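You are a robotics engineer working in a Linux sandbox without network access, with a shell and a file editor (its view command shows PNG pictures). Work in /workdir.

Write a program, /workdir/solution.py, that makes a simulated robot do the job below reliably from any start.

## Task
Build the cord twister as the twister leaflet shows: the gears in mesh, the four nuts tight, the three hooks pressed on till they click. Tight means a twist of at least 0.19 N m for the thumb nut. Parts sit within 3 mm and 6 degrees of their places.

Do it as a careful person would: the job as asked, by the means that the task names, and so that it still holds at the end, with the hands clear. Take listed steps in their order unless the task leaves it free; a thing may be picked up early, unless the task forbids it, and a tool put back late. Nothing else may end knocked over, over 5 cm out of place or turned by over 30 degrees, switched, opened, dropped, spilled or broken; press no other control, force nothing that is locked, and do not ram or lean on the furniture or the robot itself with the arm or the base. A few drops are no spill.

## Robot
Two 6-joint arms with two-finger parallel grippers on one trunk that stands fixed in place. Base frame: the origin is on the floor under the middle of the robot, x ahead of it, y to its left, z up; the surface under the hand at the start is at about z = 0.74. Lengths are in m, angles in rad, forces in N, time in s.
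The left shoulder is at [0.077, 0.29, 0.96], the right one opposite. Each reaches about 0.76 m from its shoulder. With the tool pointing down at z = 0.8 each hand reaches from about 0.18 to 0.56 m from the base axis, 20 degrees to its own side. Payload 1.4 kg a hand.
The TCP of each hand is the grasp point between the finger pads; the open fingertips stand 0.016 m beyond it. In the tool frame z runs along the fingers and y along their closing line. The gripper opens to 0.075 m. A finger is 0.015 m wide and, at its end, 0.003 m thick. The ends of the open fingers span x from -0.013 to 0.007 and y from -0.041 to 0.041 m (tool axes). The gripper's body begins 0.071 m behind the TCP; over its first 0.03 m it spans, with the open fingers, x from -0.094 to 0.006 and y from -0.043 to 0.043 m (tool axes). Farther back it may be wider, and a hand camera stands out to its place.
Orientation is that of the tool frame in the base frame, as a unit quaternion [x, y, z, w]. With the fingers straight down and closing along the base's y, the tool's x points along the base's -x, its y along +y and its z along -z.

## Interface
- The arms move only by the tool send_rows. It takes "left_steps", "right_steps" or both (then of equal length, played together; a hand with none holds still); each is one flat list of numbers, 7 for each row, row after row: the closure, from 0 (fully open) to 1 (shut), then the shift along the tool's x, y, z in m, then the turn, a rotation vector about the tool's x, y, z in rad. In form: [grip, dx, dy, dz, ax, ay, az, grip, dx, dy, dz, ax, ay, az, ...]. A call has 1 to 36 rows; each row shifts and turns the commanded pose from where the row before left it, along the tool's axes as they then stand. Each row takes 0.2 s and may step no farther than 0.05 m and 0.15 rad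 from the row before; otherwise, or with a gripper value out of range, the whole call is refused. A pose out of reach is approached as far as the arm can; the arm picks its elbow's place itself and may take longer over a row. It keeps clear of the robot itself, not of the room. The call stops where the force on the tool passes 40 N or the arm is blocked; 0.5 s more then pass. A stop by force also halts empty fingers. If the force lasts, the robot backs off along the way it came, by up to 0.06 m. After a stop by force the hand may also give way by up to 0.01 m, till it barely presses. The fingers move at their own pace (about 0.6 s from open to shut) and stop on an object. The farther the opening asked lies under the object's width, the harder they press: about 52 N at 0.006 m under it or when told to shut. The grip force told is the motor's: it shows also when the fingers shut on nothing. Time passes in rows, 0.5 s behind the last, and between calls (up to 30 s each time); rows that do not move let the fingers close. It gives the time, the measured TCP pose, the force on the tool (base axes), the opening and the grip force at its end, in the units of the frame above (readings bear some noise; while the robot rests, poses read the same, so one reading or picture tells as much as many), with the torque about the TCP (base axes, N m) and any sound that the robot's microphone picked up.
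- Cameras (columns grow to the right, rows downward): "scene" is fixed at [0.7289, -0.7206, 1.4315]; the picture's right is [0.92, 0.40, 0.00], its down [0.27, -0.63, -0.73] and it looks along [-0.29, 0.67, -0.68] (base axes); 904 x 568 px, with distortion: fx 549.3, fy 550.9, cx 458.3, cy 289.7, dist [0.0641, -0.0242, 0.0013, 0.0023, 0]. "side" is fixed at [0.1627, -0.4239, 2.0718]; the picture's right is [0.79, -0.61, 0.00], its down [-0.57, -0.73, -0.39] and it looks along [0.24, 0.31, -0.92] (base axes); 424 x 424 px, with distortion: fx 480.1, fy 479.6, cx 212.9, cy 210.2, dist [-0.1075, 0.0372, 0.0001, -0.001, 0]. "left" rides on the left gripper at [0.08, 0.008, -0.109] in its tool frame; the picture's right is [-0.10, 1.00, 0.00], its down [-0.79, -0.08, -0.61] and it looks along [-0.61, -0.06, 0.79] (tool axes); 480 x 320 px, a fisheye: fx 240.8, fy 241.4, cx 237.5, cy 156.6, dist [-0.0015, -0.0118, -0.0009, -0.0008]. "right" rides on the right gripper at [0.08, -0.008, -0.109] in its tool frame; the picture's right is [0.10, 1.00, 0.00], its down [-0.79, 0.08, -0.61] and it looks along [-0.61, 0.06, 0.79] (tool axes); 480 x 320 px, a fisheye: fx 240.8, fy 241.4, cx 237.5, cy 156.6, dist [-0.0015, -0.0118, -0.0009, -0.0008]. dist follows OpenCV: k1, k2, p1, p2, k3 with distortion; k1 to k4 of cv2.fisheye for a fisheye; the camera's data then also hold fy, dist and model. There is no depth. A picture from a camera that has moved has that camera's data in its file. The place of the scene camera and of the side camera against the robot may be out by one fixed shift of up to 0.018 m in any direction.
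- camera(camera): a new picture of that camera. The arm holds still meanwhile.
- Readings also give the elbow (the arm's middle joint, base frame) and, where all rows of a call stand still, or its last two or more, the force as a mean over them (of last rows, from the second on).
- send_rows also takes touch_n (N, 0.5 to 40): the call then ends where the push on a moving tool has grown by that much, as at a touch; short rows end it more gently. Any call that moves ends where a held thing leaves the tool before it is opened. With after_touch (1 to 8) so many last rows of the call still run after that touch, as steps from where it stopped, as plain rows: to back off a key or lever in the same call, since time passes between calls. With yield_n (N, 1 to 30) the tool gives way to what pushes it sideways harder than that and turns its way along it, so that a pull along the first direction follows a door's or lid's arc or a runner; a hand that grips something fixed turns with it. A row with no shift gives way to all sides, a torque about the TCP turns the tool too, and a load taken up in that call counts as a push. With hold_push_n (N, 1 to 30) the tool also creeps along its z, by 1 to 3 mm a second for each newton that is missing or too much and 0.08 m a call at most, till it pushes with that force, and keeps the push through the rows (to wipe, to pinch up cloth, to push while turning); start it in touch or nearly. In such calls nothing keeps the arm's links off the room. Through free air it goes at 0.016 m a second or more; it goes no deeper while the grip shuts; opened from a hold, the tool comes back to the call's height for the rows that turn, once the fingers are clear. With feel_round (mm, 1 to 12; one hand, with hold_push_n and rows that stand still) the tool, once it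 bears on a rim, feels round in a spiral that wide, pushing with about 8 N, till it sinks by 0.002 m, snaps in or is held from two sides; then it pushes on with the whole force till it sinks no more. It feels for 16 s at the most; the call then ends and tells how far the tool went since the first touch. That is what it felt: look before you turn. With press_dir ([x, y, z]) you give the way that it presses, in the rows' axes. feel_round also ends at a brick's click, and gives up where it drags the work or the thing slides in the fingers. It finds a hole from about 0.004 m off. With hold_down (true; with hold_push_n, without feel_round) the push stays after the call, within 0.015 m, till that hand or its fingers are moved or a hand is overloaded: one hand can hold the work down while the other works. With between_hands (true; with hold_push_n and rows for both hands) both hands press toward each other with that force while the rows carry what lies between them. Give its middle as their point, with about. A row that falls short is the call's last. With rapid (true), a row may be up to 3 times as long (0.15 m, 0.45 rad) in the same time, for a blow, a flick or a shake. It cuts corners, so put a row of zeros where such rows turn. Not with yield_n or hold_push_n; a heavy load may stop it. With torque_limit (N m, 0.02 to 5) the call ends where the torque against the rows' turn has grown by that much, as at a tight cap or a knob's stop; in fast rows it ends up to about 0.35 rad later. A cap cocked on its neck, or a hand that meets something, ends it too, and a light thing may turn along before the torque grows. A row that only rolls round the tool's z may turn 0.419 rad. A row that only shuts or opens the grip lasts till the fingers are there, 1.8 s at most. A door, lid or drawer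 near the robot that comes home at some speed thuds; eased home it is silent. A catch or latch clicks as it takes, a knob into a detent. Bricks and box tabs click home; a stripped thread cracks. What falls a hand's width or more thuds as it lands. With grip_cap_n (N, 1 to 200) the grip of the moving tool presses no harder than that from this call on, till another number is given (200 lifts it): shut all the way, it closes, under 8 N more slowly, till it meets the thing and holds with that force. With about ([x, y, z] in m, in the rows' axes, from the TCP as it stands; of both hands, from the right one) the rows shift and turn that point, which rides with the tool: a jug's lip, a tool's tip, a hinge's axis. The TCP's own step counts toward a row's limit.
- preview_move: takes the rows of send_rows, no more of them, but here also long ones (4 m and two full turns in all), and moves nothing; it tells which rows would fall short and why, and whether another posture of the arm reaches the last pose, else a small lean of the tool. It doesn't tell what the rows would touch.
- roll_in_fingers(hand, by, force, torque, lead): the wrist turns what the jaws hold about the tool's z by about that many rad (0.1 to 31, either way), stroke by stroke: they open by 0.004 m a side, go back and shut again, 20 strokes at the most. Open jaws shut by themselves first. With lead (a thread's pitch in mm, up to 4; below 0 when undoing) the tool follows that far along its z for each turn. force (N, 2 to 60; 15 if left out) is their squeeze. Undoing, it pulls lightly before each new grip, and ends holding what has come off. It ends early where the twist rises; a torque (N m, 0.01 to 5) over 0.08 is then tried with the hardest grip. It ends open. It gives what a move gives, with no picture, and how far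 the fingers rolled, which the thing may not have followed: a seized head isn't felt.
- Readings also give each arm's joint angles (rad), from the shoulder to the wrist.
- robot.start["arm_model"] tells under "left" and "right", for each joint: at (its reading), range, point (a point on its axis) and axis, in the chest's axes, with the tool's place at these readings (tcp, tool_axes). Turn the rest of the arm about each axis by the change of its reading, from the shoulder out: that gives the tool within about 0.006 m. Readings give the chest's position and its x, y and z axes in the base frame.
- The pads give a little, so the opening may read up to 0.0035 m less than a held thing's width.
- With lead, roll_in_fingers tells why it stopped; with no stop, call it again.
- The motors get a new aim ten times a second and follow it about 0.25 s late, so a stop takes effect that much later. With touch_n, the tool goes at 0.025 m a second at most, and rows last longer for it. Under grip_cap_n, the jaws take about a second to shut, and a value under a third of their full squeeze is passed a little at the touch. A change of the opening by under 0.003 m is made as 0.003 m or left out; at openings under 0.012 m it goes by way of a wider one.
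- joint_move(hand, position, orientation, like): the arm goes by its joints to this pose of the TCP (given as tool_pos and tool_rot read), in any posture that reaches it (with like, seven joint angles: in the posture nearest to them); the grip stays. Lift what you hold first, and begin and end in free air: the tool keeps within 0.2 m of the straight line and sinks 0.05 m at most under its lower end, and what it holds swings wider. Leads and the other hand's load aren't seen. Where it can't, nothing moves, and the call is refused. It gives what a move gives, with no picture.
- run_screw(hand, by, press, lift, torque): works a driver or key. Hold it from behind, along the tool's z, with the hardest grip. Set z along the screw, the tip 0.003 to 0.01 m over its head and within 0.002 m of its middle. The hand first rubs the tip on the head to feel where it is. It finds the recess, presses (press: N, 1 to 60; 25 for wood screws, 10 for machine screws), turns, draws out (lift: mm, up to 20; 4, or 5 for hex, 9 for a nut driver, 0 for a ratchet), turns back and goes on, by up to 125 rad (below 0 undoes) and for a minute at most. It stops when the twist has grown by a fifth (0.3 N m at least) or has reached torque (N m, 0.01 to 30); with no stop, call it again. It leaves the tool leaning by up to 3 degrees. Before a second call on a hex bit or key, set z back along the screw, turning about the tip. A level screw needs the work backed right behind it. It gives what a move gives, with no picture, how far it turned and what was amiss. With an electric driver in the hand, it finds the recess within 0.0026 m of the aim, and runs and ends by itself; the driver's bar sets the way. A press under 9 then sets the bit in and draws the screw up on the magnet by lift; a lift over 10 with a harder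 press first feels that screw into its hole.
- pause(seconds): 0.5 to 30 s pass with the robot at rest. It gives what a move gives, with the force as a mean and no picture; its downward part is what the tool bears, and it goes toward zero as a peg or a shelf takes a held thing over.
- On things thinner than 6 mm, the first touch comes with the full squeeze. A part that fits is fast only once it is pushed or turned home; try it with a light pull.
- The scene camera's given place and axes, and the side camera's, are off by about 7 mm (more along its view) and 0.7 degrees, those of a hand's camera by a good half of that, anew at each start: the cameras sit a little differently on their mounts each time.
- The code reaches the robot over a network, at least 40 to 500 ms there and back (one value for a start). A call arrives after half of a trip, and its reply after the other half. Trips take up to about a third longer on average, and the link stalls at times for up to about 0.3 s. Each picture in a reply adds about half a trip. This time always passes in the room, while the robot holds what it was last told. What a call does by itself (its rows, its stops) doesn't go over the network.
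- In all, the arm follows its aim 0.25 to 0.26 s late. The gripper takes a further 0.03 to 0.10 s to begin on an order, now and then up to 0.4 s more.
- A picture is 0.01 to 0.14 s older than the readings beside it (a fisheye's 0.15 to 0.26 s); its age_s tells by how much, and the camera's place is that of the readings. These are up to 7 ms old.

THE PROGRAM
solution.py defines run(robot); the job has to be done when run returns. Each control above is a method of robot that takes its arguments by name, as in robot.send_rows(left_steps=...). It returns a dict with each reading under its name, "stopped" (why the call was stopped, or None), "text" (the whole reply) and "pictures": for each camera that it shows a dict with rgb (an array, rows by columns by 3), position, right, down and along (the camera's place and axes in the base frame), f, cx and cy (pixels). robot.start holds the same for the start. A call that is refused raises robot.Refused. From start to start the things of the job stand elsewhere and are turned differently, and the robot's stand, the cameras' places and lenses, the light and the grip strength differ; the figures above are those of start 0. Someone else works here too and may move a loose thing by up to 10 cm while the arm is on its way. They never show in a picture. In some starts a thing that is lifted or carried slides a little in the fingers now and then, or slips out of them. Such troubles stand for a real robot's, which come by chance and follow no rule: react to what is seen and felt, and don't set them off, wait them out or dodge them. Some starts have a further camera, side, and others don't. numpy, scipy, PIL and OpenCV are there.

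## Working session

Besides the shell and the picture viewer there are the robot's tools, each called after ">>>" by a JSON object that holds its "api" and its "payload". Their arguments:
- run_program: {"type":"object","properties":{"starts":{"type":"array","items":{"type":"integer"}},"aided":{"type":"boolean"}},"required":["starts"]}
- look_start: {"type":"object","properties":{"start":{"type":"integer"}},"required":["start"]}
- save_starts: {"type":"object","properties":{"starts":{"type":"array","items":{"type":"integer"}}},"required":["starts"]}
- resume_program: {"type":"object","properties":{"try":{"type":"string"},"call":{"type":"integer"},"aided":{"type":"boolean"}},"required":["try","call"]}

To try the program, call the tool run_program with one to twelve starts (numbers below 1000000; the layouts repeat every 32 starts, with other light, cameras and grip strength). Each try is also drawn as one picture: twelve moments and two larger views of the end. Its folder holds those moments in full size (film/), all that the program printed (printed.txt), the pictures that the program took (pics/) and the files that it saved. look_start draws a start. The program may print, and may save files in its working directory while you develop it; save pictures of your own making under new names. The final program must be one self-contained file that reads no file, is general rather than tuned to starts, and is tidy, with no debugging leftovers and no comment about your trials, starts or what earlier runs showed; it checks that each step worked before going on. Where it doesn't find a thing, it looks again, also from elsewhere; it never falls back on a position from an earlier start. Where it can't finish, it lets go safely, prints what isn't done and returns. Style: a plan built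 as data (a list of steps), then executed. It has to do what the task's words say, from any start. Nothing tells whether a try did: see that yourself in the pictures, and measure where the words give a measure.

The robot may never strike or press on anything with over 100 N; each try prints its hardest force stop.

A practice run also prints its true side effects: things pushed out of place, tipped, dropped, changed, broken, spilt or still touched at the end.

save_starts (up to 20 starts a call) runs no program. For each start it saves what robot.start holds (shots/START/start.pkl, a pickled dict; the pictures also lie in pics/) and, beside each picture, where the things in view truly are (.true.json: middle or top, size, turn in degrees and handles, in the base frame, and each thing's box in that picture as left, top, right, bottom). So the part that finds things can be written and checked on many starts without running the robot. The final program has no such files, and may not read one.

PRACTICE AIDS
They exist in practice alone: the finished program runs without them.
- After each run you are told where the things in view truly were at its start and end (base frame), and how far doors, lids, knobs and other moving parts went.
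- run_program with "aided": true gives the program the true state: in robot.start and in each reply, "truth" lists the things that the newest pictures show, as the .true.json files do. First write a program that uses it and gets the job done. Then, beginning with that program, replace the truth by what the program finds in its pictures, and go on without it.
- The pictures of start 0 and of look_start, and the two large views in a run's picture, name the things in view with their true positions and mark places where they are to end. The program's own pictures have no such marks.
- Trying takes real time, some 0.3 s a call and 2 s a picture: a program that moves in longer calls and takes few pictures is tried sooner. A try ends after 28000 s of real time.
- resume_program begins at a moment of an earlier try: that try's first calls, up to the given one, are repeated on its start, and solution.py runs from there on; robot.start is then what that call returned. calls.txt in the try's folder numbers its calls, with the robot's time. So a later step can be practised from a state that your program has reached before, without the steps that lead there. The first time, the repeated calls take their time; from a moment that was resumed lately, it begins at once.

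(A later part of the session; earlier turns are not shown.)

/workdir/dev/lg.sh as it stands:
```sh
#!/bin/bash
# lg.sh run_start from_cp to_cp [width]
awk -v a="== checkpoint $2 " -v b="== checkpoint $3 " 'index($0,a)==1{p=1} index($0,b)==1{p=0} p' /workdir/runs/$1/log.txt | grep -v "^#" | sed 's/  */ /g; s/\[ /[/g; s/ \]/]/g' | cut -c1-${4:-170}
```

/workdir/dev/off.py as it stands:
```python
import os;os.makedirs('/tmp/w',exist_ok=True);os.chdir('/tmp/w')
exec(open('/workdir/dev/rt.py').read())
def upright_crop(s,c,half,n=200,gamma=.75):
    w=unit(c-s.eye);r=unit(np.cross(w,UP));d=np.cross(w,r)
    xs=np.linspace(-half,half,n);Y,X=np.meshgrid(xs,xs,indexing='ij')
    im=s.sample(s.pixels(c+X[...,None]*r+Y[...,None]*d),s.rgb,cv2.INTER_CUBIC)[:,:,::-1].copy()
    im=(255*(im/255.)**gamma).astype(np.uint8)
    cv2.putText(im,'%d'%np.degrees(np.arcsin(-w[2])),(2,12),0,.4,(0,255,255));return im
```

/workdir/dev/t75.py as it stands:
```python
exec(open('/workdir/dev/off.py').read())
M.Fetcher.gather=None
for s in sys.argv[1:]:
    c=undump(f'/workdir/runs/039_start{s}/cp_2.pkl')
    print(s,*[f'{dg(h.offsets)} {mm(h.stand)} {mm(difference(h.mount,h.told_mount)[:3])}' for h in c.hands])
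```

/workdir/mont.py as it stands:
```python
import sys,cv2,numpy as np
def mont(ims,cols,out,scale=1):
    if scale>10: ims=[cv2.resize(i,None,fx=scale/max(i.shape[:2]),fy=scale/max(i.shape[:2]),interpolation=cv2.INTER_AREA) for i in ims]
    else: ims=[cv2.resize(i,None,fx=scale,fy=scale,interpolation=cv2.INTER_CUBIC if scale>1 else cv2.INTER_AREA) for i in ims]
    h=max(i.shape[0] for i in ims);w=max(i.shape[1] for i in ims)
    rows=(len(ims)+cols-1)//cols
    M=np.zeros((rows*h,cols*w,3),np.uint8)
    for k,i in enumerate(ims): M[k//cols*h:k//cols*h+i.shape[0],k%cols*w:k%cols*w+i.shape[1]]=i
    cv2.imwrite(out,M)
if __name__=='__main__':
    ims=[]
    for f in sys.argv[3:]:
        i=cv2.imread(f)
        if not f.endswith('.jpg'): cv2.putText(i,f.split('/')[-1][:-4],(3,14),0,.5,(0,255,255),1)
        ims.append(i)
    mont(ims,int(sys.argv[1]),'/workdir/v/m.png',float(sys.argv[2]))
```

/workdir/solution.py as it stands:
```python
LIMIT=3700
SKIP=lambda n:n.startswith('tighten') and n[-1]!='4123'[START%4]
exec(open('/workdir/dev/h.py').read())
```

```bash
cd /workdir && cat dev/rt.py | head -80; for s in 56 59 62; do echo; echo "=== $s"; grep -E "^(==|!!!)" runs/039_start$s/log.txt | cut -c1-130; done
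```

```text
# dev runtime: exec'd by the dev solution.py
import glob,sys,pickle,os,time,types,traceback
sys.path[:0]=['/workdir']
_src=''.join(open(f).read() for f in sorted(glob.glob('/workdir/src/*.py')))
open('program.py','w').write(_src)
M=types.ModuleType('prog');sys.modules['prog']=M
exec(compile(_src,os.path.abspath('program.py'),'exec'),M.__dict__)
globals().update({k:v for k,v in M.__dict__.items() if not k.startswith('__')})
np.set_printoptions(precision=4,suppress=True,linewidth=200)
_log=open('log.txt','a')
def say(*a): print(*a,file=_log,flush=True)
def mm(v,n=1): return (np.asarray(v)*1e3).round(n)
def dg(v,n=1): return np.degrees(v).round(n)
def pdiff(a,b): d=difference(a,b);return f'{mm(d[:3])}mm {dg(d[3:])}deg'
T0=time.time()
class Spy:
    def __init__(s,robot,calls=0):
        s.r=robot;s.start=robot.start;s.Refused=robot.Refused;s.n=calls;s.truth={};s.last_truth=robot.start.get('truth');s.verbose=True
    def __getstate__(s): return {'n':s.n}
    def __getattr__(s,name):
        if name.startswith('__') or name=='r': raise AttributeError(name)
        def call(**kw):
            if time.time()-T0>globals().get('LIMIT',2400): raise TimeoutError('LIMIT')
            r=getattr(s.r,name)(**kw);s.n+=1
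            if r.get('truth') is not None: s.last_truth=r['truth']
            if name=='camera': say(f'#{s.n} camera',kw['camera'])
            else:
                h='left' if 'left_steps' in kw or kw.get('hand')=='left' else 'right'
                o={k:(np.round(v,3).tolist() if not isinstance(v,(str,bool)) else v) for k,v in kw.items() if not k.endswith('_steps')}
                extra=[l for l in r['text'].split('\n') if not l.startswith(('left_','right_','time','chest','truth')) and l.strip() and 'joints allow' not in l]
                say(f"#{s.n} t={r['time']:.1f} {name[:9]} {h[0]} {len(kw.get(h+'_steps',[]))//7} {o or ''} p={mm(r[h+'_tool_pos'])} F={r[h+'_contact_force']} T={r[h+'_ft_torque']} w={r[h+'_grip_width']*1e3:.1f} g={r[h+'_gripper_force']}",' | '.join(extra)[:400])
            return r
        return call
def _shot_get(s):
    d=dict(s.__dict__);[d.pop(k,None) for k in('image','slant','grain')];return d
def _shot_set(s,d):
    s.__dict__.update(d);s.prepare()
M.Shot.__getstate__=_shot_get;M.Shot.__setstate__=_shot_set
class _P(pickle.Pickler):
    def persistent_id(s,o):
        if isinstance(o,Spy): return 'robot'
        if isinstance(o,(M.Shape,getattr(M,'Kind',M.Shape))):
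            for k,v in M.__dict__.items():
                if v is o: return k
def dump(o,f): _P(open(f,'wb')).dump(o)
def undump(f,robot=None):
    class U(pickle.Unpickler):
        def persistent_load(s,k): return robot if k=='robot' else M.__dict__[k]
    return U(open(f,'rb')).load()
def checkpoint(cell,name):
    dump(cell,f'cp_{name}.pkl');say(f'== checkpoint {name} call {cell.robot.n}')
def draw(shot,bodies,z=3,others=(),centre=None,half=60,gamma=1):
    im=cv2.resize(shot.rgb[:,:,::-1],None,fx=z,fy=z,interpolation=cv2.INTER_CUBIC)
    if gamma!=1: im=(255*(im/255.)**gamma).astype(np.uint8)
    for k,b in enumerate(bodies):
        for u in shot.outline(b,others)[1]: cv2.circle(im,tuple(int(round(x)) for x in (u+.5)*z-.5),1,[(255,0,255),(0,255,255),(255,255,0)][k%3],-1)
    if centre is not None:
        u=shot.pixels(centre) if len(centre)==3 else np.array(centre,float)
        im=cv2.getRectSubPix(im,(int(2*half*z),int(2*half*z)),tuple(np.clip(np.round(u*z),0,np.array(im.shape[1::-1])-1)))
    return im
from mont import mont
KINDS_BY={'drive gear':DRIVE,'small gear':PINION,'spacer':SLEEVE,'thumb nut':THUMB_NUT,'strand hook':STRAND_HOOK,'gear cover':LID}
_track=M.track;TRACKS=[];LASTT=[]
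def _tr(body,shot,others=(),*a,**k):
    b,sc,sh=_track(body,shot,others,*a,**k);LASTT.append((b,sc));del LASTT[:-5]
    if VERBOSE[0]:
        name=[k for k,v in M.__dict__.items() if v is body.shape];name=name[0] if name else '?'
        n=len(TRACKS);TRACKS.append(0)
        say(f'    track{n} {name} sc {sc:.2f} sh {sh:.2f} moved {pdiff(b.frame,body.frame)} sd {mm(np.sqrt(np.diag(b.doubt))[:3])} at {mm(b.frame[:3,3])}')
        if VERBOSE[0]>1:
            os.makedirs('ov',exist_ok=True);half=min(200,int(max(body.shape.radius*1.3,.03)*240/np.linalg.norm(b.middle-shot.eye)))
            z=max(2,int(round(150/half)));im=draw(shot,[b],z,others,centre=b.middle,half=half,gamma=.75)
            cv2.imwrite(f'ov/{n:03d}.jpg',im)
    return b,sc,sh
VERBOSE=[0];M.track=_tr
def seed_truth(cell,T):
    for t in T:
        k=KINDS_BY[t['name']];R=about('z',np.radians(t['yaw']+(90 if k is LID else 0)))@about('y',np.radians(t['tilt']))
        cell.parts.append(Part(k,pose(R,np.array(t['centre'])-R@k.shape.middle),spread([.003,.003,.001],np.radians([.3,.3,3]))))
def seat_frame(cell,x,y,z): return cell.base.frame@pose(place=np.array([x,y,z])*MM)

=== 56
== checkpoint 0 call 0 find the base real 0 cpu 6 MB 178
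== checkpoint 1 call 57 find the parts real 52 cpu 11 MB 205
== checkpoint 2 call 149 set the drive gear in real 549 cpu 96 MB 467
!!! set the drive gear in: the left hand was stopped: stopped in row 2 (left hand): the force on the tool passed its limit at 41 N
== checkpoint 3 call 232 fetch the parts from behind the base real 710 cpu 107 MB 467
== checkpoint 4 call 369 mesh small gear 1 real 1145 cpu 211 MB 467
== checkpoint 5 call 397 mesh small gear 2 real 1179 cpu 213 MB 467
== checkpoint 6 call 429 mesh small gear 3 real 1215 cpu 216 MB 467
== checkpoint 7 call 458 slide spacer 1 on real 1248 cpu 218 MB 467
== checkpoint 8 call 492 slide spacer 2 on real 1292 cpu 220 MB 467
== checkpoint 9 call 564 slide spacer 3 on real 1398 cpu 224 MB 467
== checkpoint 10 call 600 slide spacer 4 on real 1445 cpu 226 MB 467
== checkpoint 11 call 636 put the cover on real 1486 cpu 228 MB 467
== checkpoint 12 call 676 set nut 1 on real 1544 cpu 232 MB 467
!!! set nut 1 on: the thumb nut is not in its place
== checkpoint 13 call 866 set nut 2 on real 1853 cpu 254 MB 488
== checkpoint 14 call 894 set nut 3 on real 1893 cpu 255 MB 488
== checkpoint 15 call 951 set nut 4 on real 1982 cpu 258 MB 488
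!!! set nut 4 on: no hand can bring a thumb nut to its place
!!! set nut 4 on: no hand can bring a thumb nut to its place
!!! set nut 4 on: no hand can bring a thumb nut to its place
!!! set nut 4 on: no hand can bring a thumb nut to its place
!!! set nut 4 on: no hand can bring a thumb nut to its place
!!! set nut 4 on: no hand can bring a thumb nut to its place
== checkpoint 15e call 1091

=== 59
== checkpoint 0 call 0 find the base real 0 cpu 6 MB 178
== checkpoint 1 call 55 find the parts real 51 cpu 11 MB 205
== checkpoint 2 call 146 set the drive gear in real 578 cpu 108 MB 545
== checkpoint 3 call 179 fetch the parts from behind the base real 624 cpu 110 MB 545
!!! fetch the parts from behind the base: the left hand was stopped: stopped in row 20 (left hand): the force on the tool passed i
!!! fetch the parts from behind the base: the left hand finds no free way
== checkpoint 4 call 482 mesh small gear 1 real 1331 cpu 257 MB 545
!!! mesh small gear 1: the small gear is not where it was
!!! mesh small gear 1: the small gear does not go into its place
!!! mesh small gear 1: the small gear does not go into its place
!!! mesh small gear 1: the small gear does not go into its place
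== checkpoint 5 call 1429 mesh small gear 2 real 2575 cpu 337 MB 548
== checkpoint 6 call 1463 mesh small gear 3 real 2605 cpu 339 MB 548
== checkpoint 7 call 1519 slide spacer 1 on real 2662 cpu 345 MB 548
== checkpoint 8 call 1553 slide spacer 2 on real 2690 cpu 346 MB 548
!!! slide spacer 2 on: the spacer sits askew in the fingers
== checkpoint 9 call 1756 slide spacer 3 on real 2971 cpu 356 MB 548
!!! slide spacer 3 on: the right hand was stopped: stopped in row 7 (right hand): the held thing left the tool; the commanded pose
== checkpoint 10 call 1856 slide spacer 4 on real 3123 cpu 362 MB 548
== checkpoint 11 call 1891 put the cover on real 3184 cpu 363 MB 548
== checkpoint 12 call 1928 set nut 1 on real 3240 cpu 366 MB 548
== checkpoint 13 call 1957 set nut 2 on real 3286 cpu 367 MB 548
!!! set nut 2 on: the thumb nut lies elsewhere than it seemed to
!!! set nut 2 on: the thumb nut sits askew in the fingers
== checkpoint 14 call 2045 set nut 3 on real 3417 cpu 374 MB 548
== checkpoint 15 call 2071 tighten nut 3 real 3447 cpu 376 MB 548
== checkpoint 16 call 2121 set nut 4 on real 3624 cpu 377 MB 548

=== 62
== checkpoint 0 call 0 find the base real 0 cpu 6 MB 178
== checkpoint 1 call 53 find the parts real 50 cpu 11 MB 202
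== checkpoint 2 call 143 set the drive gear in real 547 cpu 97 MB 466
== checkpoint 3 call 204 fetch the parts from behind the base real 643 cpu 101 MB 466
== checkpoint 4 call 372 mesh small gear 1 real 1129 cpu 171 MB 544
== checkpoint 5 call 403 mesh small gear 2 real 1171 cpu 173 MB 544
== checkpoint 6 call 431 mesh small gear 3 real 1212 cpu 175 MB 544
== checkpoint 7 call 460 slide spacer 1 on real 1249 cpu 177 MB 544
== checkpoint 8 call 496 slide spacer 2 on real 1297 cpu 179 MB 544
== checkpoint 9 call 531 slide spacer 3 on real 1344 cpu 181 MB 544
== checkpoint 10 call 565 slide spacer 4 on real 1388 cpu 183 MB 544
!!! slide spacer 4 on: no hand can bring a spacer to its place
!!! slide spacer 4 on: no hand can bring a spacer to its place
!!! slide spacer 4 on: no hand can bring a spacer to its place
!!! slide spacer 4 on: no hand can bring a spacer to its place
!!! slide spacer 4 on: no hand can bring a spacer to its place
!!! slide spacer 4 on: no hand can bring a spacer to its place
== checkpoint 10e call 854
```

```bash
cd /workdir && dev/lg.sh 039_start56 12 13 150 | grep -v "^ track" | head -120
```

```text
== checkpoint 12 call 676 set nut 1 on real 1544 cpu 232 MB 467
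 PLAN thumb nut at [430. -127. 755.] spots 0 0.2s -> left cost 0.9 w 25 tilt 40>40 final True to [651. 117. 824.]
 INSPECT ov153 sc 0.70 sh 0.70 moved [-0.1 0. -0.2]mm [0.3 -0.2 0.2]deg at [7.6 0. 17.9] tilt 0.7 TRUE [1. 6. -3.] tilt 0 yaw -89.0
 INSPECT ov154 sc 0.74 sh 0.70 moved [0.1 0. 0.1]mm [0.1 0.3 0.1]deg at [7.7 0. 18.] tilt 0.4 TRUE [-1. 4. -0.] tilt 1 yaw -59.0
 SIGHT [1.2 0.6 0.4]mm [-0.2 -0.3 -0.1]deg [0.2 0.3 0.2]
 LINED [-0.7 0.1 24.4]mm [0.4 0.6 0.1]deg
 TAP thumb nut blocked free [-0.6 -0.9 -0.1] [0.3 0.4 0.1] end [1.6 -1.5 -1.4] tilt 41
 EASE F [-1.9 0.5 6.9] axis [-0.7 0.1] z [655.8 117.5 831.4]
 ENTER True [7.5 -0.7 -4.5]mm [-0.1 -1. 0.2]deg F [0.7 0.4 0.7]
 SLID False [12.5 -2.2 4.5]mm [-0.7 -2.9 0.2]deg rest 6.2
 WATCH True 0.3s dist 261.0 elev 25.0 apart 90.0
 INSPECT ov155 sc 0.71 sh 0.67 moved [1.7 -0. -3.7]mm [-3. 13.8 -4.5]deg at [9.4 0. 14.2] tilt 13.6 TRUE [-1. 5. -2.] tilt 18 yaw -43.0
 SIGHT [1.1 -0.3 0.8]mm [-0.3 -0.3 -0.1]deg [0.2 0.3 0.2]
 CROSS
 SIGHT [2.5 0.3 1.]mm [0.2 -0.2 0.1]deg [0.1 0.4 0.3]
 INSPECT ov156 sc 0.00 sh 0.00 moved [0. 0. 0.]mm [0. 0. 0.]deg at [9.4 0. 14.2] tilt 13.8 TRUE [-1. 5. -2.] tilt 18 yaw -43.0
 INSPECT ov157 sc 0.67 sh 0.69 moved [0.9 0.1 -1.3]mm [0.1 0. 0.2]deg at [10.3 0.1 12.9] tilt 0.9 TRUE [2. 5. -1.] tilt 6 yaw -42.0
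 SIGHT [1.4 -0.6 1.]mm [-0.2 -0.3 -0.]deg [0.3 0.3 0.2]
 CROSS
 SIGHT [2.5 0.3 1.1]mm [0.2 -0.2 0.1]deg [0.1 0.4 0.3]
 INSPECT ov158 sc 0.00 sh 0.00 moved [0. 0. 0.]mm [0. 0. 0.]deg at [10.3 0.1 12.9] tilt 1.2 TRUE [1. 4. -2.] tilt 6 yaw -42.0
 LINED [0.6 -0.2 26.6]mm [-0.2 -0.2 -0.]deg
 TAP thumb nut blocked free [-0.7 0. -0.4] [-0.1 -0.2 0.] end [3.4 -1.9 -2.6] tilt 56
 EASE F [7.4 -2.5 3.2] axis [-1.8 0.4] z [656.5 115.7 827.5]
 ENTER True [4.8 -1.4 -5.5]mm [-0.2 -1.9 -0.]deg F [-2. -0.4 0.9]
 SLID False [7.1 -3.2 1.9]mm [-0.6 -3. -0.2]deg rest 6.2
 INSPECT ov159 sc 0.64 sh 0.71 moved [0.5 0.1 -0.7]mm [0.1 -0. 0.3]deg at [10.9 0.1 12.3] tilt 0.9 TRUE [1. 3. -2.] tilt 4 yaw -42.0
 SIGHT [2.3 1.1 1.3]mm [-0.2 -0.2 0.1]deg [0.3 0.4 0.1]
 CROSS
 SIGHT [2.1 0.8 1.2]mm [0.2 -0.2 0.1]deg [0.1 0.4 0.3]
 INSPECT ov160 sc 0.00 sh 0.00 moved [0. 0. 0.]mm [0. 0. 0.]deg at [10.9 0.1 12.3] tilt 0.9 TRUE [2. 4. -2.] tilt 4 yaw -42.0
 LINED [-0.5 -0.7 26.5]mm [0.2 -0.3 0.2]deg
 TAP thumb nut IN free [-1. 0.5 1.5] [-0.1 -0.1 0.1] end [3.7 -1.5 -7.] tilt 55
 ENTER True [3.7 -1.5 -5.5]mm [-0.2 -0.9 0.]deg F [0. -0.7 0.8]
 SLID False [6.9 -1.4 2.]mm [-0.6 -2.3 0.2]deg rest 6.2
 INSPECT ov161 sc 0.66 sh 0.69 moved [-0.3 -0. 0.4]mm [-0. 0. 0.]deg at [10.6 0.1 12.7] tilt 0.5 TRUE [1. 3. -2.] tilt 4 yaw -42.0
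 SIGHT [1.7 0.6 1.2]mm [-0.3 -0.3 -0.]deg [0.3 0.3 0.1]
 CROSS
 SIGHT [2. 1. 1.1]mm [0.2 -0.2 0.2]deg [0.1 0.4 0.3]
 INSPECT ov162 sc 0.00 sh 0.00 moved [0. 0. 0.]mm [0. 0. 0.]deg at [10.6 0.1 12.7] tilt 0.3 TRUE [2. 3. -2.] tilt 4 yaw -42.0
 LINED [-0.2 -0. 25.4]mm [0.2 0.1 0.1]deg
 TAP thumb nut blocked free [0.1 -0.6 -0.8] [0.2 0.1 0.1] end [3. -0.8 -2.3] tilt 55
 EASE F [-0.6 -0.6 8.7] axis [-0.8 0.4] z [654.4 119. 832.2]
 ENTER True [5.6 -1.2 -5.]mm [-0.4 -1.3 0.]deg F [0. 0.1 0.4]
 SLID False [7.4 -2.3 3.]mm [-0.9 -2.7 -0.1]deg rest 6.2
 INSPECT ov163 sc 0.63 sh 0.71 moved [0.3 0. -0.4]mm [-0. -0. 0.1]deg at [10.9 0.2 12.3] tilt 0.3 TRUE [2. 4. -2.] tilt 4 yaw -42.0
 SIGHT [1.3 0.2 1.2]mm [-0.2 -0.3 0.]deg [0.3 0.3 0.1]
 CROSS
 SIGHT [1.7 1.2 1.2]mm [0.2 -0.2 0.1]deg [0.1 0.4 0.3]
 INSPECT ov164 sc 0.00 sh 0.00 moved [0. 0. 0.]mm [0. 0. 0.]deg at [10.9 0.2 12.3] tilt 0.2 TRUE [3. 4. -2.] tilt 4 yaw -42.0
 LINED [-0.6 0.2 25.7]mm [0. 0.1 -0.1]deg
 TAP thumb nut IN free [-0.4 -0.8 1.3] [0. 0.1 -0.1] end [2.9 -0.3 -7.3] tilt 55
 ENTER True [2.9 -0.3 -5.8]mm [-0.1 -0.7 -0.1]deg F [-1.1 -0.4 1.3]
 SLID False [7.1 -2.6 1.9]mm [-0.5 -1.7 -0.1]deg rest 6.2
 INSPECT ov165 sc 0.64 sh 0.70 moved [-0.2 0. 0.2]mm [-0. 0. 0.]deg at [10.7 0.2 12.5] tilt 0.3 TRUE [1. 2. -1.] tilt 4 yaw -42.0
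 SIGHT [2.2 1.3 1.2]mm [-0.2 -0.2 0.2]deg [0.3 0.4 0.1]
 CROSS
 SIGHT [1.7 1.2 1.2]mm [0.2 -0.2 0.2]deg [0.1 0.4 0.3]
 INSPECT ov166 sc 0.00 sh 0.00 moved [0. 0. 0.]mm [0. 0. 0.]deg at [10.7 0.2 12.5] tilt 0.3 TRUE [2. 2. -1.] tilt 4 yaw -42.0
 LINED [0.6 0.2 27.9]mm [-0. -0.2 0.]deg
 TAP thumb nut blocked free [-0.4 0. 0.8] [0.2 0.1 0.1] end [3. -0.8 -2.] tilt 55
 EASE F [2.3 0. 9.5] axis [-0.7 0.4] z [655.7 119.8 831.9]
 ENTER True [3.6 -1.3 -4.6]mm [-0.4 -1.1 -0.]deg F [1.1 -0.1 0.7]
 EASE F [-1.1 -0.1 2.9] axis [-1.7 0.8] z [657.6 119.2 827.6]
 SLID True [3.9 -0.5 9.4]mm [-0.6 -1.8 -0.1]deg rest 6.2
 SIGHT [2.6 2. 0.8]mm [-0.1 -0.4 0.1]deg [0.3 0.4 0.2]
 GAUGE ov167 thumb nut False h -4.3 sc 0.18/ 0.04 TRUE [30. -5. -80.] tilt 180 yaw -135.0
 SIGHT [1.7 -0.2 1.7]mm [-0.1 -0.1 -0.2]deg [0.1 0.2 0.3]
 GAUGE ov168 thumb nut False h -1.2 sc 0.17/ 0.06 TRUE [30. -5. -80.] tilt 180 yaw -135.0
 SIGHT [1.5 1.4 1.5]mm [0. -0.1 0.1]deg [0.9 0.5 1.2]
 GAUGE ov169 thumb nut False h -3.7 sc 0.20/ 0.04 TRUE [30. -5. -80.] tilt 180 yaw -135.0
!!! set nut 1 on: the thumb nut is not in its place
 IDENT ov[170, 171] thumb nut at [661. 118. 822.] asked [657. 118. 825.] sc 0.35 tilt 55.0 head 0.0 2.7s TRUE [26. -5. -67.] tilt 180 yaw -135.0
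 IDENT ov[172, 173, 174] thumb nut at [658. 123. 827.] asked [661. 118. 825.] sc 0.21 tilt 58.0 head -7.0 4.2s TRUE [29. -10. -72.] tilt 180 yaw -135.
 IDENT ov[175, 176] thumb nut at [694. 107. 755.] asked [689. 107. 756.] sc 0.78 tilt 177.0 head 18.0 2.4s TRUE [-7. 6. -0.] tilt 180 yaw -135.0
 PLAN thumb nut at [694. 107. 755.] spots 0 0.0s -> None
 PLAN thumb nut at [373. -77. 752.] spots 0 0.2s -> left cost 2.0 w 25 tilt -20>70 final True to [651. 117. 824.]
 INSPECT ov180 sc 0.44 sh 0.72 moved [-0.7 -0.1 -0.5]mm [-0.3 0.2 -0.1]deg at [7.8 -0.1 11.9] tilt 89.6 TRUE [-0. 7. -2.] tilt 90 yaw -82.0
 INSPECT ov181 sc 0.57 sh 0.72 moved [-0.1 -0. 0.1]mm [0.5 -0.1 0.2]deg at [7.8 -0.1 12.] tilt 0.5 TRUE [-3. 6. -0.] tilt 1 yaw 138.0
 SIGHT [0.8 0.6 0.4]mm [0. -0.4 0.]deg [0.5 0.9 0.2]
 LINED [-0.4 0.9 24.7]mm [0. 0.4 0.]deg
 TAP thumb nut IN free [0.2 -0.8 0.6] [0.1 0.5 0.1] end [0.3 -0.1 -7.9] tilt 70
 ENTER True [0.3 -0.1 -6.4]mm [-0.1 0.4 -0.1]deg F [0.1 -0.7 -0.7]
 EASE F [-11.6 2.9 7.6] axis [-0. -0.] z [652. 117.7 823.7]
 SLID True [0.2 -0.2 5.8]mm [-0. 0.4 0.]deg rest 6.2
 SIGHT [2.6 0.6 1.1]mm [-0.2 -0.5 0.]deg [0.4 0.7 0.1]
 GAUGE ov182 thumb nut True h 5.4 sc 0.62/ 0.59 TRUE [-2. 5. 1.] tilt 0 yaw 137.0
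```

```bash
cd /workdir && dev/lg.sh 039_start59 4 5 140 | grep -v "^ track" | head -75; python dev/t75.py 33 37 38 41 50 54 55 56 59 60 62
```

```text
== checkpoint 4 call 482 mesh small gear 1 real 1331 cpu 257 MB 545
 PLAN small gear at [568. 194. 800.] spots 0 0.2s -> left cost 0.5 w 7 tilt 40>40 final True to [635. 19. 779.]
!!! mesh small gear 1: the small gear is not where it was
 IDENT ov[116, 117] small gear at [572. 193. 795.] asked [568. 194. 790.] sc 0.13 tilt 108.0 head -96.0 4.9s TRUE [-67. -3. 5.] tilt 0 yaw -
 IDENT ov[118, 119] small gear at [423. 361. 753.] asked [422. 347. 756.] sc 0.58 tilt 114.0 head -13.0 4.4s TRUE [1. -6. 1.] tilt 114 yaw -
 PLAN small gear at [508. 194. 800.] spots 0 0.3s -> left cost 0.5 w 7 tilt 40>40 final True to [635. 19. 779.]
 INSPECT ov123 sc 0.66 sh 0.88 moved [-0.1 0.1 -0.2]mm [0.4 0.1 0.4]deg at [29.8 0.1 45.2] tilt 0.5 TRUE [-3. -5. 1.] tilt 0 yaw -90.0
 INSPECT ov124 sc 0.66 sh 0.88 moved [-0. 0. 0.]mm [-0.1 -0.1 -0.2]deg at [29.7 0.1 45.2] tilt 0.5 TRUE [-5. -4. -0.] tilt 1 yaw -95.0
 SIGHT [0.7 1.5 -0.3]mm [-0.2 -0.1 0.]deg [0.2 0.2 0.3]
 GAUGE ov125 drive gear True h 0.2 sc 0.41/ 0.41 TRUE [-5. -3. -0.] tilt 0 yaw 57.0
 SIGHT [0.7 1.5 -0.3]mm [-0.2 -0.1 0.]deg [0.2 0.2 0.3]
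 LINED [-0.8 -0.6 23.1]mm [0.2 0.7 0.4]deg
 TAP small gear blocked free [-0.9 0.8 -0.9] [0.4 0.9 0.5] end [0.6 -0.9 -3.3] tilt 40
 EASE F [-1.4 0.2 6.4] axis [0.6 0.2] z [636. 19.4 786.2]
 ENTER False [0.6 -1. -4.1]mm [-0.1 0.7 0.6]deg F [-1.2 0.3 9.3]
 WATCH True 0.1s dist 259.0 elev 32.0 apart 91.0
 INSPECT ov126 sc 0.64 sh 0.88 moved [0.1 0. -0.]mm [0.3 0.1 0.3]deg at [29.8 0.1 45.2] tilt 0.5 TRUE [-5. -3. 0.] tilt 1 yaw -94.0
 SIGHT [0.7 0.5 0.3]mm [-0.2 -0.2 -0.]deg [0.2 0.2 0.3]
 GAUGE ov127 drive gear True h 0.6 sc 0.36/ 0.31 TRUE [-5. -4. -0.] tilt 0 yaw 57.0
 SIGHT [0.7 0.5 0.3]mm [-0.2 -0.2 -0.]deg [0.2 0.2 0.3]
 CROSS
 SIGHT [1.5 0.9 0.4]mm [0.5 0.1 0.1]deg [0.2 0.5 0.4]
 INSPECT ov128 sc 0.40 sh 0.82 moved [-0.5 0.3 -0.2]mm [-0.1 0.2 -0.4]deg at [29.3 0.5 45.] tilt 1.2 TRUE [-6. -4. 0.] tilt 1 yaw -94.0
 LINED [0.5 -0.8 24.1]mm [-0.2 -0.4 0.1]deg
 TAP small gear blocked free [0.9 -0.6 2.5] [-0.2 -0.4 -0.1] end [1.2 -0. -3.6] tilt 41
 EASE F [1. 0. 7.7] axis [-0.7 0.4] z [635.7 19.1 786.9]
 ENTER False [0.6 -0.6 -3.5]mm [-0.5 -0.9 0.1]deg F [-1.1 0.5 8.8]
 INSPECT ov129 sc 0.58 sh 0.88 moved [0.6 -0. 0.1]mm [-0.5 0. -0.1]deg at [29.9 0.4 45.1] tilt 0.8 TRUE [-4. -3. 0.] tilt 1 yaw -94.0
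 SIGHT [0.1 -0. -0.4]mm [-0.1 -0.1 -0.1]deg [0.2 0.3 0.3]
 GAUGE ov130 drive gear True h 0.6 sc 0.35/ 0.31 TRUE [-5. -4. -0.] tilt 0 yaw 57.0
 SIGHT [0.1 -0.1 -0.4]mm [-0.1 -0.1 -0.]deg [0.2 0.3 0.3]
 CROSS
 SIGHT [1.2 1.2 0.6]mm [0.5 0. 0.1]deg [0.1 0.5 0.4]
 INSPECT ov131 sc 0.37 sh 0.84 moved [0.2 -0.2 0.2]mm [0.3 0.2 0.5]deg at [30.1 0.2 45.3] tilt 0.9 TRUE [-5. -3. -1.] tilt 1 yaw -94.0
 LINED [1. -0.3 24.9]mm [-0. -0.3 0.1]deg
 TAP small gear blocked free [0.9 -0.8 1.] [0.2 0.1 0.2] end [1.4 -0.8 -4.6] tilt 41
 EASE F [-0.6 1.3 8.5] axis [-0.6 0.2] z [635.8 17.3 785.9]
 ENTER False [1.7 -1.1 -3.8]mm [0. -0.5 0.]deg F [-1.1 0.1 8.8]
 INSPECT ov132 sc 0.59 sh 0.90 moved [0.1 0.1 -0.1]mm [0.1 0.3 0.]deg at [30.2 0.3 45.2] tilt 0.2 TRUE [-5. -3. 1.] tilt 1 yaw -93.0
 SIGHT [0.4 -0.2 -0.4]mm [-0.2 -0.1 -0.]deg [0.2 0.3 0.3]
 GAUGE ov133 drive gear True h 0.6 sc 0.40/ 0.33 TRUE [-5. -4. -0.] tilt 0 yaw 56.0
 SIGHT [0.3 -0.2 -0.4]mm [-0.2 -0.1 -0.]deg [0.2 0.3 0.3]
 CROSS
 SIGHT [1.2 1.4 0.7]mm [0.5 0. 0.1]deg [0.1 0.5 0.4]
 INSPECT ov134 sc 0.35 sh 0.85 moved [0.2 -0.2 0.1]mm [0.1 -0. 0.]deg at [30.4 0.1 45.4] tilt 0.6 TRUE [-6. -4. -1.] tilt 1 yaw -93.0
 LINED [-0.1 0. 23.9]mm [-0. 0.3 -0.1]deg
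 TAP small gear blocked free [0.4 -0.2 0.9] [0.2 0.5 -0.] end [2.6 -1.2 -5.] tilt 41
 EASE F [1. 0.1 8.7] axis [-0.6 0.4] z [636.5 17.4 786.2]
 ENTER False [2.9 -1.3 -3.6]mm [-0.1 -0. 0.1]deg F [-0.8 -0.1 6.5]
 INSPECT ov135 sc 0.61 sh 0.90 moved [-0.1 -0. -0.1]mm [0.1 0.3 0.1]deg at [30.3 0.1 45.3] tilt 0.4 TRUE [-5. -3. 0.] tilt 1 yaw -93.0
 SIGHT [0.6 0.5 0.2]mm [-0.2 -0.1 -0.]deg [0.2 0.2 0.2]
 GAUGE ov136 drive gear True h 0.7 sc 0.34/ 0.27 TRUE [-4. -4. -0.] tilt 0 yaw 57.0
 SIGHT [0.6 0.5 0.2]mm [-0.2 -0.1 -0.]deg [0.2 0.2 0.2]
 CROSS
 SIGHT [1. 1.4 0.7]mm [0.5 0.1 0.1]deg [0.2 0.5 0.4]
 INSPECT ov137 sc 0.36 sh 0.84 moved [0.2 0.1 -0.5]mm [0.1 0.4 0.2]deg at [30.4 0.2 44.8] tilt 1.2 TRUE [-6. -4. -1.] tilt 1 yaw -93.0
 LINED [1.5 -1. 26.9]mm [-0.1 -0.1 0.2]deg
 TAP small gear blocked free [0.1 0.3 0.2] [0.1 0.1 0.1] end [0. 0.7 -5.3] tilt 41
 EASE F [-1.2 1. 8.7] axis [-0.4 0.3] z [637.2 18.8 786.1]
 ENTER False [0.2 0.1 -3.9]mm [-0.1 -0.1 0.3]deg F [-0.2 0.6 7.6]
 INSPECT ov138 sc 0.58 sh 0.90 moved [0.2 0. -0.]mm [-0. 0.1 0.]deg at [30.6 0.2 44.8] tilt 0.3 TRUE [-5. -4. -0.] tilt 1 yaw -93.0
 SIGHT [0.8 0.5 0.3]mm [-0.2 -0.1 -0.]deg [0.2 0.3 0.3]
 GAUGE ov139 drive gear True h 0.4 sc 0.31/ 0.28 TRUE [-4. -4. -0.] tilt 0 yaw 57.0
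 SIGHT [0.8 0.5 0.3]mm [-0.2 -0.1 -0.]deg [0.2 0.3 0.3]
 CROSS
 SIGHT [1.1 1.5 0.6]mm [0.5 0.1 0.1]deg [0.1 0.5 0.4]
 INSPECT ov140 sc 0.38 sh 0.84 moved [0.3 0. -0.4]mm [-0.3 -0.1 -0.1]deg at [30.9 0.2 44.3] tilt 0.6 TRUE [-5. -4. -1.] tilt 1 yaw -93.0
 LINED [0.2 -0.5 23.5]mm [0. 0.1 0.9]deg
 TAP small gear blocked free [-0.5 -0.2 -0.4] [0.1 0.2 1.1] end [1.3 -0.6 -5.] tilt 42
 EASE F [1.8 -1.2 8.9] axis [-0.5 0.4] z [637.5 19.5 786.4]
 ENTER False [1.4 -0.8 -4.1]mm [-0.1 -0.1 1.]deg F [-2.2 0.5 6.8]
 INSPECT ov141 sc 0.60 sh 0.90 moved [0. 0. -0.1]mm [0.2 0.2 0.2]deg at [30.9 0.3 44.2] tilt 0.3 TRUE [-5. -4. -0.] tilt 1 yaw -94.0
 SIGHT [0.8 0.7 0.4]mm [-0.2 -0.2 -0.]deg [0.2 0.3 0.3]
 GAUGE ov142 drive gear True h 0.7 sc 0.36/ 0.29 TRUE [-4. -4. -0.] tilt 0 yaw 57.0
 SIGHT [0.8 0.7 0.4]mm [-0.2 -0.2 -0.]deg [0.2 0.3 0.3]
33 [ 0.2  0.2 -0.5 -2.8  0.3 -0.2] [-7.   0.8  0.3] [-0.2 -2.7  1.3] [-0.6  0.3  0.1  0.6  1.1  3.3] [ 6.9 -0.8  0.7] [ 2.6  0.2 -3.4]
37 [-0.1 -0.4  0.4 -2.5 -0.   1. ] [-6.5 -1.3  0.9] [ 0.9  3.7 -3.1] [-0.2  0.4  0.2  1.9 -2.  -1.2] [6.5 1.3 0.2] [0.9 0.9 8.7]
38 [-0.3 -0.1  0.4  0.2  2.2 -1.2] [-3.3 -0.3  0.9] [ 1.7 -4.5  5.7] [ 0.1  0.4  0.3  1.5 -1.5  3.2] [3.3 0.3 0.4] [ 1.1 -1.1  0.4]
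41 [ 0.1  0.6 -1.5 -3.6 -1.9 -0.4] [-13.1   1.8  -0.2] [-0.4 -3.4 -0.6] [-0.8  0.   0.5  1.9  0.8  2.6] [13.1 -1.8  0.7] [1.6 3.6 1.7]
50 [ 0.5 -0.2  0.6 -1.2 -1.4 -1.8] [-3.9  1.4  0.5] [-1.4 -0.6  5.8] [-0.6  0.1  0.7  1.7  0.3 -1.6] [ 3.9 -1.4  0.7] [-0.  -5.2  9.9]
54 [-0.6 -0.  -0.  -2.5  2.2 -2.6] [-8.1  0.6  0.6] [3.9 6.4 0.1] [ 0.2 -0.2  0.9  0.4 -1.3  0.3] [ 8.1 -0.6  0.8] [-6.1  2.5  5.1]
55 [-0.1 -0.2  0.4  1.5  0.9  0.4] [-0.7 -1.   0.3] [ 3.2 -1.5  1.8] [ 0.   0.3  0.4  1.7 -0.2 -2.7] [0.8 1.  0.3] [-0.7  0.6 -1.2]
56 [ 0.3  0.3 -0.1 -0.2 -1.7  0.8] [1.1 0.5 0.6] [ 4.6  3.9 -2.5] [-0.2  0.1  0.2  0.3 -1.8  2.4] [-1.  -0.5  0.5] [-1.6  2.2  4.5]
59 [ 0.1  0.7 -0.6  3.3  1.9 -0.7] [10.7 -0.9 -0.1] [-9.2  1.8  9.8] [ 0.5  0.1 -0.6 -3.6 -0.5 -3. ] [-10.7   0.9  -0.1] [-4. -0. -2.]
60 [ 0.   0.1  0.1  1.7  0.7 -3.9] [1.1 0.3 0.3] [ 0.6 -1.   0.2] [ 0.   0.2  0.1  0.6 -0.3  0.4] [-1.  -0.3  0.3] [-3.5  1.7  2.6]
62 [ 0.4  0.3  0.1  1.4  0.6 -2.3] [-1.1 -0.2  0.1] [ 1.  -4.4 -2.1] [-0.5  0.2  0.2  1.4  1.5 -1.4] [1.2 0.2 0.2] [ 1.3  2.4 -5.7]
```

```bash
cd /workdir && dev/lg.sh 039_start62 3 4 170 | grep -v "^ track" | grep -v "PUSH?" | head -70; dev/lg.sh 039_start62 10 11 170 | grep -v "^ track" | head -20
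```

```text
== checkpoint 3 call 204 fetch the parts from behind the base real 643 cpu 101 MB 466
 PLAN spacer at [753. 22. 766.] spots 0 0.2s -> None
 PLAN spacer at [753. 22. 766.] spots 0 0.2s -> None
 PUSH worth 1.0 spacer at [117. -47. -12.] 2s None
 INSPECT ov45 sc 0.66 sh 0.95 moved [-0. 0.2 -0.]mm [-0.2 -0.2 -0.]deg at [47.2 0.2 59.3] tilt 0.1 TRUE [4. -2. -2.] tilt 1 yaw -2.0
 PLAN spacer at [753. 22. 766.] spots 0 0.2s -> None
 PLAN spacer at [753. 22. 766.] spots 0 0.2s -> None
 PUSH worth 273.0 spacer at [117. -47. -12.] 1s left gap 0.0066 tilt 66.0 q [-21. 72. 46. -6. -2. 3.] by [-53. -91. 0.] rod 21.0
 DO PUSH
 INSPECT ov46 sc 0.66 sh 0.96 moved [0. 0. -0.]mm [-0.1 0.1 0.1]deg at [47.3 0.2 59.2] tilt 20.5 TRUE [4. -5. -2.] tilt 20 yaw -5.0
 IDENT ov[48, 49] spacer at [705. -80. 753.] asked [700. -69. 762.] sc 0.00 tilt 89.0 head 0.0 2.6s TRUE [44. 73. 3.] tilt 90 yaw -18.0
 IDENT ov[50, 51] spacer at [747. -6. 755.] asked [738. -23. 762.] sc 0.80 tilt 90.0 head 73.0 2.3s TRUE [2. -1. 1.] tilt 90 yaw -18.0
 PLAN spacer at [747. -6. 755.] spots 0 0.1s -> None
 PLAN spacer at [747. -6. 755.] spots 0 0.1s -> None
 PUSH worth 69.0 spacer at [111. -75. -22.] 2s left gap 0.0066 tilt 66.0 q [-22. 74. 56. -17. 19. -79.] by [-10. -17. 0.] rod 61.0
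 DO PUSH
 INSPECT ov52 sc 0.55 sh 0.87 moved [-0. 0. 0.1]mm [-0.2 -0.2 -0.1]deg at [47.2 0.2 59.3] tilt 59.8 TRUE [4. -7. -3.] tilt 60 yaw 50.0
 IDENT ov[54, 55] spacer at [747. -6. 755.] asked [737. -23. 762.] sc 0.80 tilt 89.0 head -108.0 2.3s TRUE [2. -1. 1.] tilt 90 yaw -18.0
 PLAN spacer at [747. -6. 755.] spots 0 0.1s -> None
 PLAN spacer at [747. -6. 755.] spots 0 0.1s -> None
 PUSH worth 65.0 spacer at [111. -75. -22.] 2s left gap 0.0066 tilt 66.0 q [-20. 82. 36. -6. 6. -49.] by [-14. -14. 0.] rod 44.0
 DO PUSH
 INSPECT ov56 sc 0.57 sh 0.80 moved [-0.1 0. -0.1]mm [0.3 -0.1 0.4]deg at [47.2 0.3 59.2] tilt 43.1 TRUE [3. -5. -3.] tilt 43 yaw 31.0
 IDENT ov[58, 59] spacer at [747. -6. 755.] asked [733. -20. 762.] sc 0.77 tilt 90.0 head 72.0 3.1s TRUE [2. -1. 1.] tilt 90 yaw -18.0
 PLAN spacer at [747. -6. 755.] spots 0 0.1s -> None
 PLAN spacer at [747. -6. 755.] spots 0 0.1s -> None
 PUSH worth 60.0 spacer at [111. -75. -22.] 3s left gap 0.0066 tilt 63.0 q [-17. 73. 47. -5. -8. -30.] by [-0. -30. 0.] rod 34.0
 DO PUSH
 INSPECT ov60 sc 0.62 sh 0.96 moved [0. -0. 0.]mm [0.6 0. 0.5]deg at [47.2 0.2 59.2] tilt 33.3 TRUE [2. -6. -2.] tilt 33 yaw 13.0
 IDENT ov[62, 63] spacer at [741. -32. 756.] asked [747. -36. 762.] sc 0.76 tilt 88.0 head -108.0 2.5s TRUE [2. -1. -0.] tilt 90 yaw -19.0
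 PLAN spacer at [741. -32. 755.] spots 0 0.1s -> None
 PLAN spacer at [741. -32. 755.] spots 0 0.1s -> None
 PUSH worth 117.0 spacer at [105. -100. -22.] 1s left gap 0.0066 tilt 66.0 q [-31. 82. 34. -4. 3. 49.] by [-52. -30. 0.] rod 44.0
 DO PUSH
 INSPECT ov64 sc 0.58 sh 0.87 moved [0. -0. -0.1]mm [0.6 0. 0.4]deg at [47.2 0.2 59.1] tilt 43.4 TRUE [3. -5. -3.] tilt 43 yaw -48.0
 IDENT ov[66, 67] spacer at [694. -84. 752.] asked [689. -62. 762.] sc 0.00 tilt 89.0 head 0.0 2.7s TRUE [29. 57. 4.] tilt 90 yaw 136.0
 IDENT ov[68, 69] spacer at [720. -27. 756.] asked [710. -38. 762.] sc 0.73 tilt 91.0 head -133.0 2.8s TRUE [3. -0. 0.] tilt 90 yaw 136.0
 PLAN spacer at [720. -27. 755.] spots 0 0.0s -> None
 PLAN spacer at [720. -27. 755.] spots 0 0.1s -> None
 PUSH worth 108.0 spacer at [84. -95. -22.] 1s left gap 0.0066 tilt 66.0 q [-27. 78. 37. -3. 0. 14.] by [-75. 0. 0.] rod 24.0
 DO PUSH
 INSPECT ov70 sc 0.65 sh 0.90 moved [0.1 -0. -0.]mm [0.3 0. 0.3]deg at [47.3 0.2 59.1] tilt 22.8 TRUE [3. -4. -3.] tilt 22 yaw -21.0
 IDENT ov[72, 73] spacer at [646. -14. 765.] asked [645. -27. 762.] sc 0.20 tilt 105.0 head 3.0 2.8s TRUE [59. -23. -9.] tilt 90 yaw 69.0
 IDENT ov[74, 75, 76] spacer at [647. -15. 763.] asked [646. -14. 762.] sc 0.26 tilt 88.0 head -1.0 4.0s TRUE [58. -22. -7.] tilt 90 yaw 69.0
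 IDENT ov[77, 78] spacer at [703. -37. 755.] asked [704. -40. 762.] sc 0.81 tilt 90.0 head -21.0 3.0s TRUE [2. -0. 1.] tilt 90 yaw 69.0
 PLAN spacer at [703. -37. 755.] spots 0 0.1s -> None
 PLAN spacer at [703. -37. 755.] spots 0 0.1s -> None
 PUSH worth 137.0 spacer at [67. -105. -22.] 1s right gap 0 tilt 54.0 q [21. 83. 36. 9. 19. -87.] by [-116. -31. 0.] rod None
 DO PUSH
 IDENT ov[80, 81] spacer at [591. -67. 760.] asked [587. -68. 762.] sc 0.00 tilt 88.0 head -61.0 2.1s TRUE [81. -15. -4.] tilt 90 yaw 75.0
 IDENT ov[82, 83] spacer at [670. -80. 757.] asked [653. -74. 762.] sc 0.77 tilt 89.0 head 165.0 2.2s TRUE [2. -2. -1.] tilt 90 yaw 75.0
 INSPECT ov84 sc 0.61 sh 0.96 moved [-0. -0. 0.]mm [0.4 -0.1 0.5]deg at [47.2 0.2 59.1] tilt 0.4 TRUE [3. -5. -1.] tilt 0 yaw -5.0
 SIGHT [1.3 1.4 0.3]mm [0. -0.1 0.]deg [0.3 0.1 0.2]
 LINED [1. -0.5 46.4]mm [-0.2 -0.1 0.1]deg
 TAP drive gear IN free [-0.5 0. 3.4] [-0.1 0.2 0.1] end [-0.1 -0.2 -6.8] tilt 44
 ENTER True [-0.1 -0.2 -5.3]mm [-0.1 0.3 0.1]deg F [-1.2 0.4 -0.9]
 EASE F [-1.5 0. 3.1] axis [0. 0.1] z [636.5 69. 756.1]
 SLID True [-0.3 -0.1 0.1]mm [-0.1 0.1 0.1]deg rest 0.0
 SIGHT [1. 0.4 0.4]mm [-0.1 -0.3 0.]deg [0.3 0.1 0.2]
 GAUGE ov85 drive gear True h 0.6 sc 0.72/ 0.55 TRUE [4. -3. -0.] tilt 0 yaw -4.0
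== checkpoint 10 call 565 slide spacer 4 on real 1388 cpu 183 MB 544
 PLAN spacer at [670. -80. 755.] spots 0 0.4s -> None
 PLAN spacer at [670. -80. 755.] spots 2 2.2s -> None
 PUSH worth 5.0 spacer at [34. -148. -22.] 6s right gap 0.075 tilt 60.0 q [27. 78. 40. 8. -37. -22.] by [-29. 8. 0.] rod None
 DO PUSH
 IDENT ov[126, 127] spacer at [653. -86. 758.] asked [641. -72. 762.] sc 0.44 tilt 89.0 head -106.0 2.4s TRUE [19. 5. -2.] tilt 90 yaw 75.0
 IDENT ov[128, 129, 130] spacer at [669. -79. 757.] asked [653. -86. 762.] sc 0.73 tilt 90.0 head -15.0 3.5s TRUE [3. -2. -1.] tilt 90 yaw 75.0
 PLAN spacer at [669. -79. 755.] spots 0 0.4s -> None
 PLAN spacer at [669. -79. 755.] spots 2 2.0s -> None
 PUSH worth 1.0 spacer at [33. -147. -22.] 6s None
 IDENT ov[131, 132] spacer at [481. 275. 784.] asked [478. 273. 762.] sc 0.37 tilt 91.0 head -180.0 2.2s TRUE [102. -151. 12.] tilt 0 yaw -163.0
 IDENT ov[133, 134, 135] spacer at [481. 276. 750.] asked [481. 275. 762.] sc 0.43 tilt 90.0 head 0.0 2.9s TRUE [102. -152. 46.] tilt 0 yaw -163.0
 IDENT ov[136, 137] spacer at [541. 402. 746.] asked [543. 397. 754.] sc 0.36 tilt 90.0 head -0.0 2.1s TRUE [42. -278. 50.] tilt 0 yaw -163.0
 IDENT ov[138, 139, 140] spacer at [542. 403. 744.] asked [541. 402. 754.] sc 0.38 tilt 90.0 head -0.0 2.7s TRUE [41. -279. 52.] tilt 0 yaw -163.0
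 IDENT ov[141, 142] spacer at [705. 273. 774.] asked [682. 280. 762.] sc 0.27 tilt 2.0 head 127.0 2.0s TRUE [-6. -151. 22.] tilt 0 yaw -92.0
 IDENT ov[143, 144, 145] spacer at [709. 278. 752.] asked [705. 273. 762.] sc 0.00 tilt 86.0 head -177.0 3.2s TRUE [-10. -156. 44.] tilt 0 yaw -92.0
 IDENT ov[146, 147] spacer at [596. 268. 758.] asked [590. 284. 762.] sc 0.26 tilt 72.0 head -172.0 1.9s TRUE [-13. -144. 38.] tilt 0 yaw -163.0
 IDENT ov[148, 149, 150] spacer at [591. 264. 741.] asked [596. 268. 762.] sc 0.26 tilt 109.0 head 90.0 2.6s TRUE [-8. -140. 55.] tilt 0 yaw -163.0
 IDENT ov[151, 152] spacer at [671. 404. 752.] asked [669. 402. 754.] sc 0.26 tilt 89.0 head 0.0 1.7s TRUE [28. -282. 44.] tilt 0 yaw -92.0
 IDENT ov[153, 154, 155] spacer at [675. 394. 738.] asked [671. 404. 754.] sc 0.15 tilt 98.0 head 10.0 2.8s TRUE [24. -272. 58.] tilt 0 yaw -92.0
```

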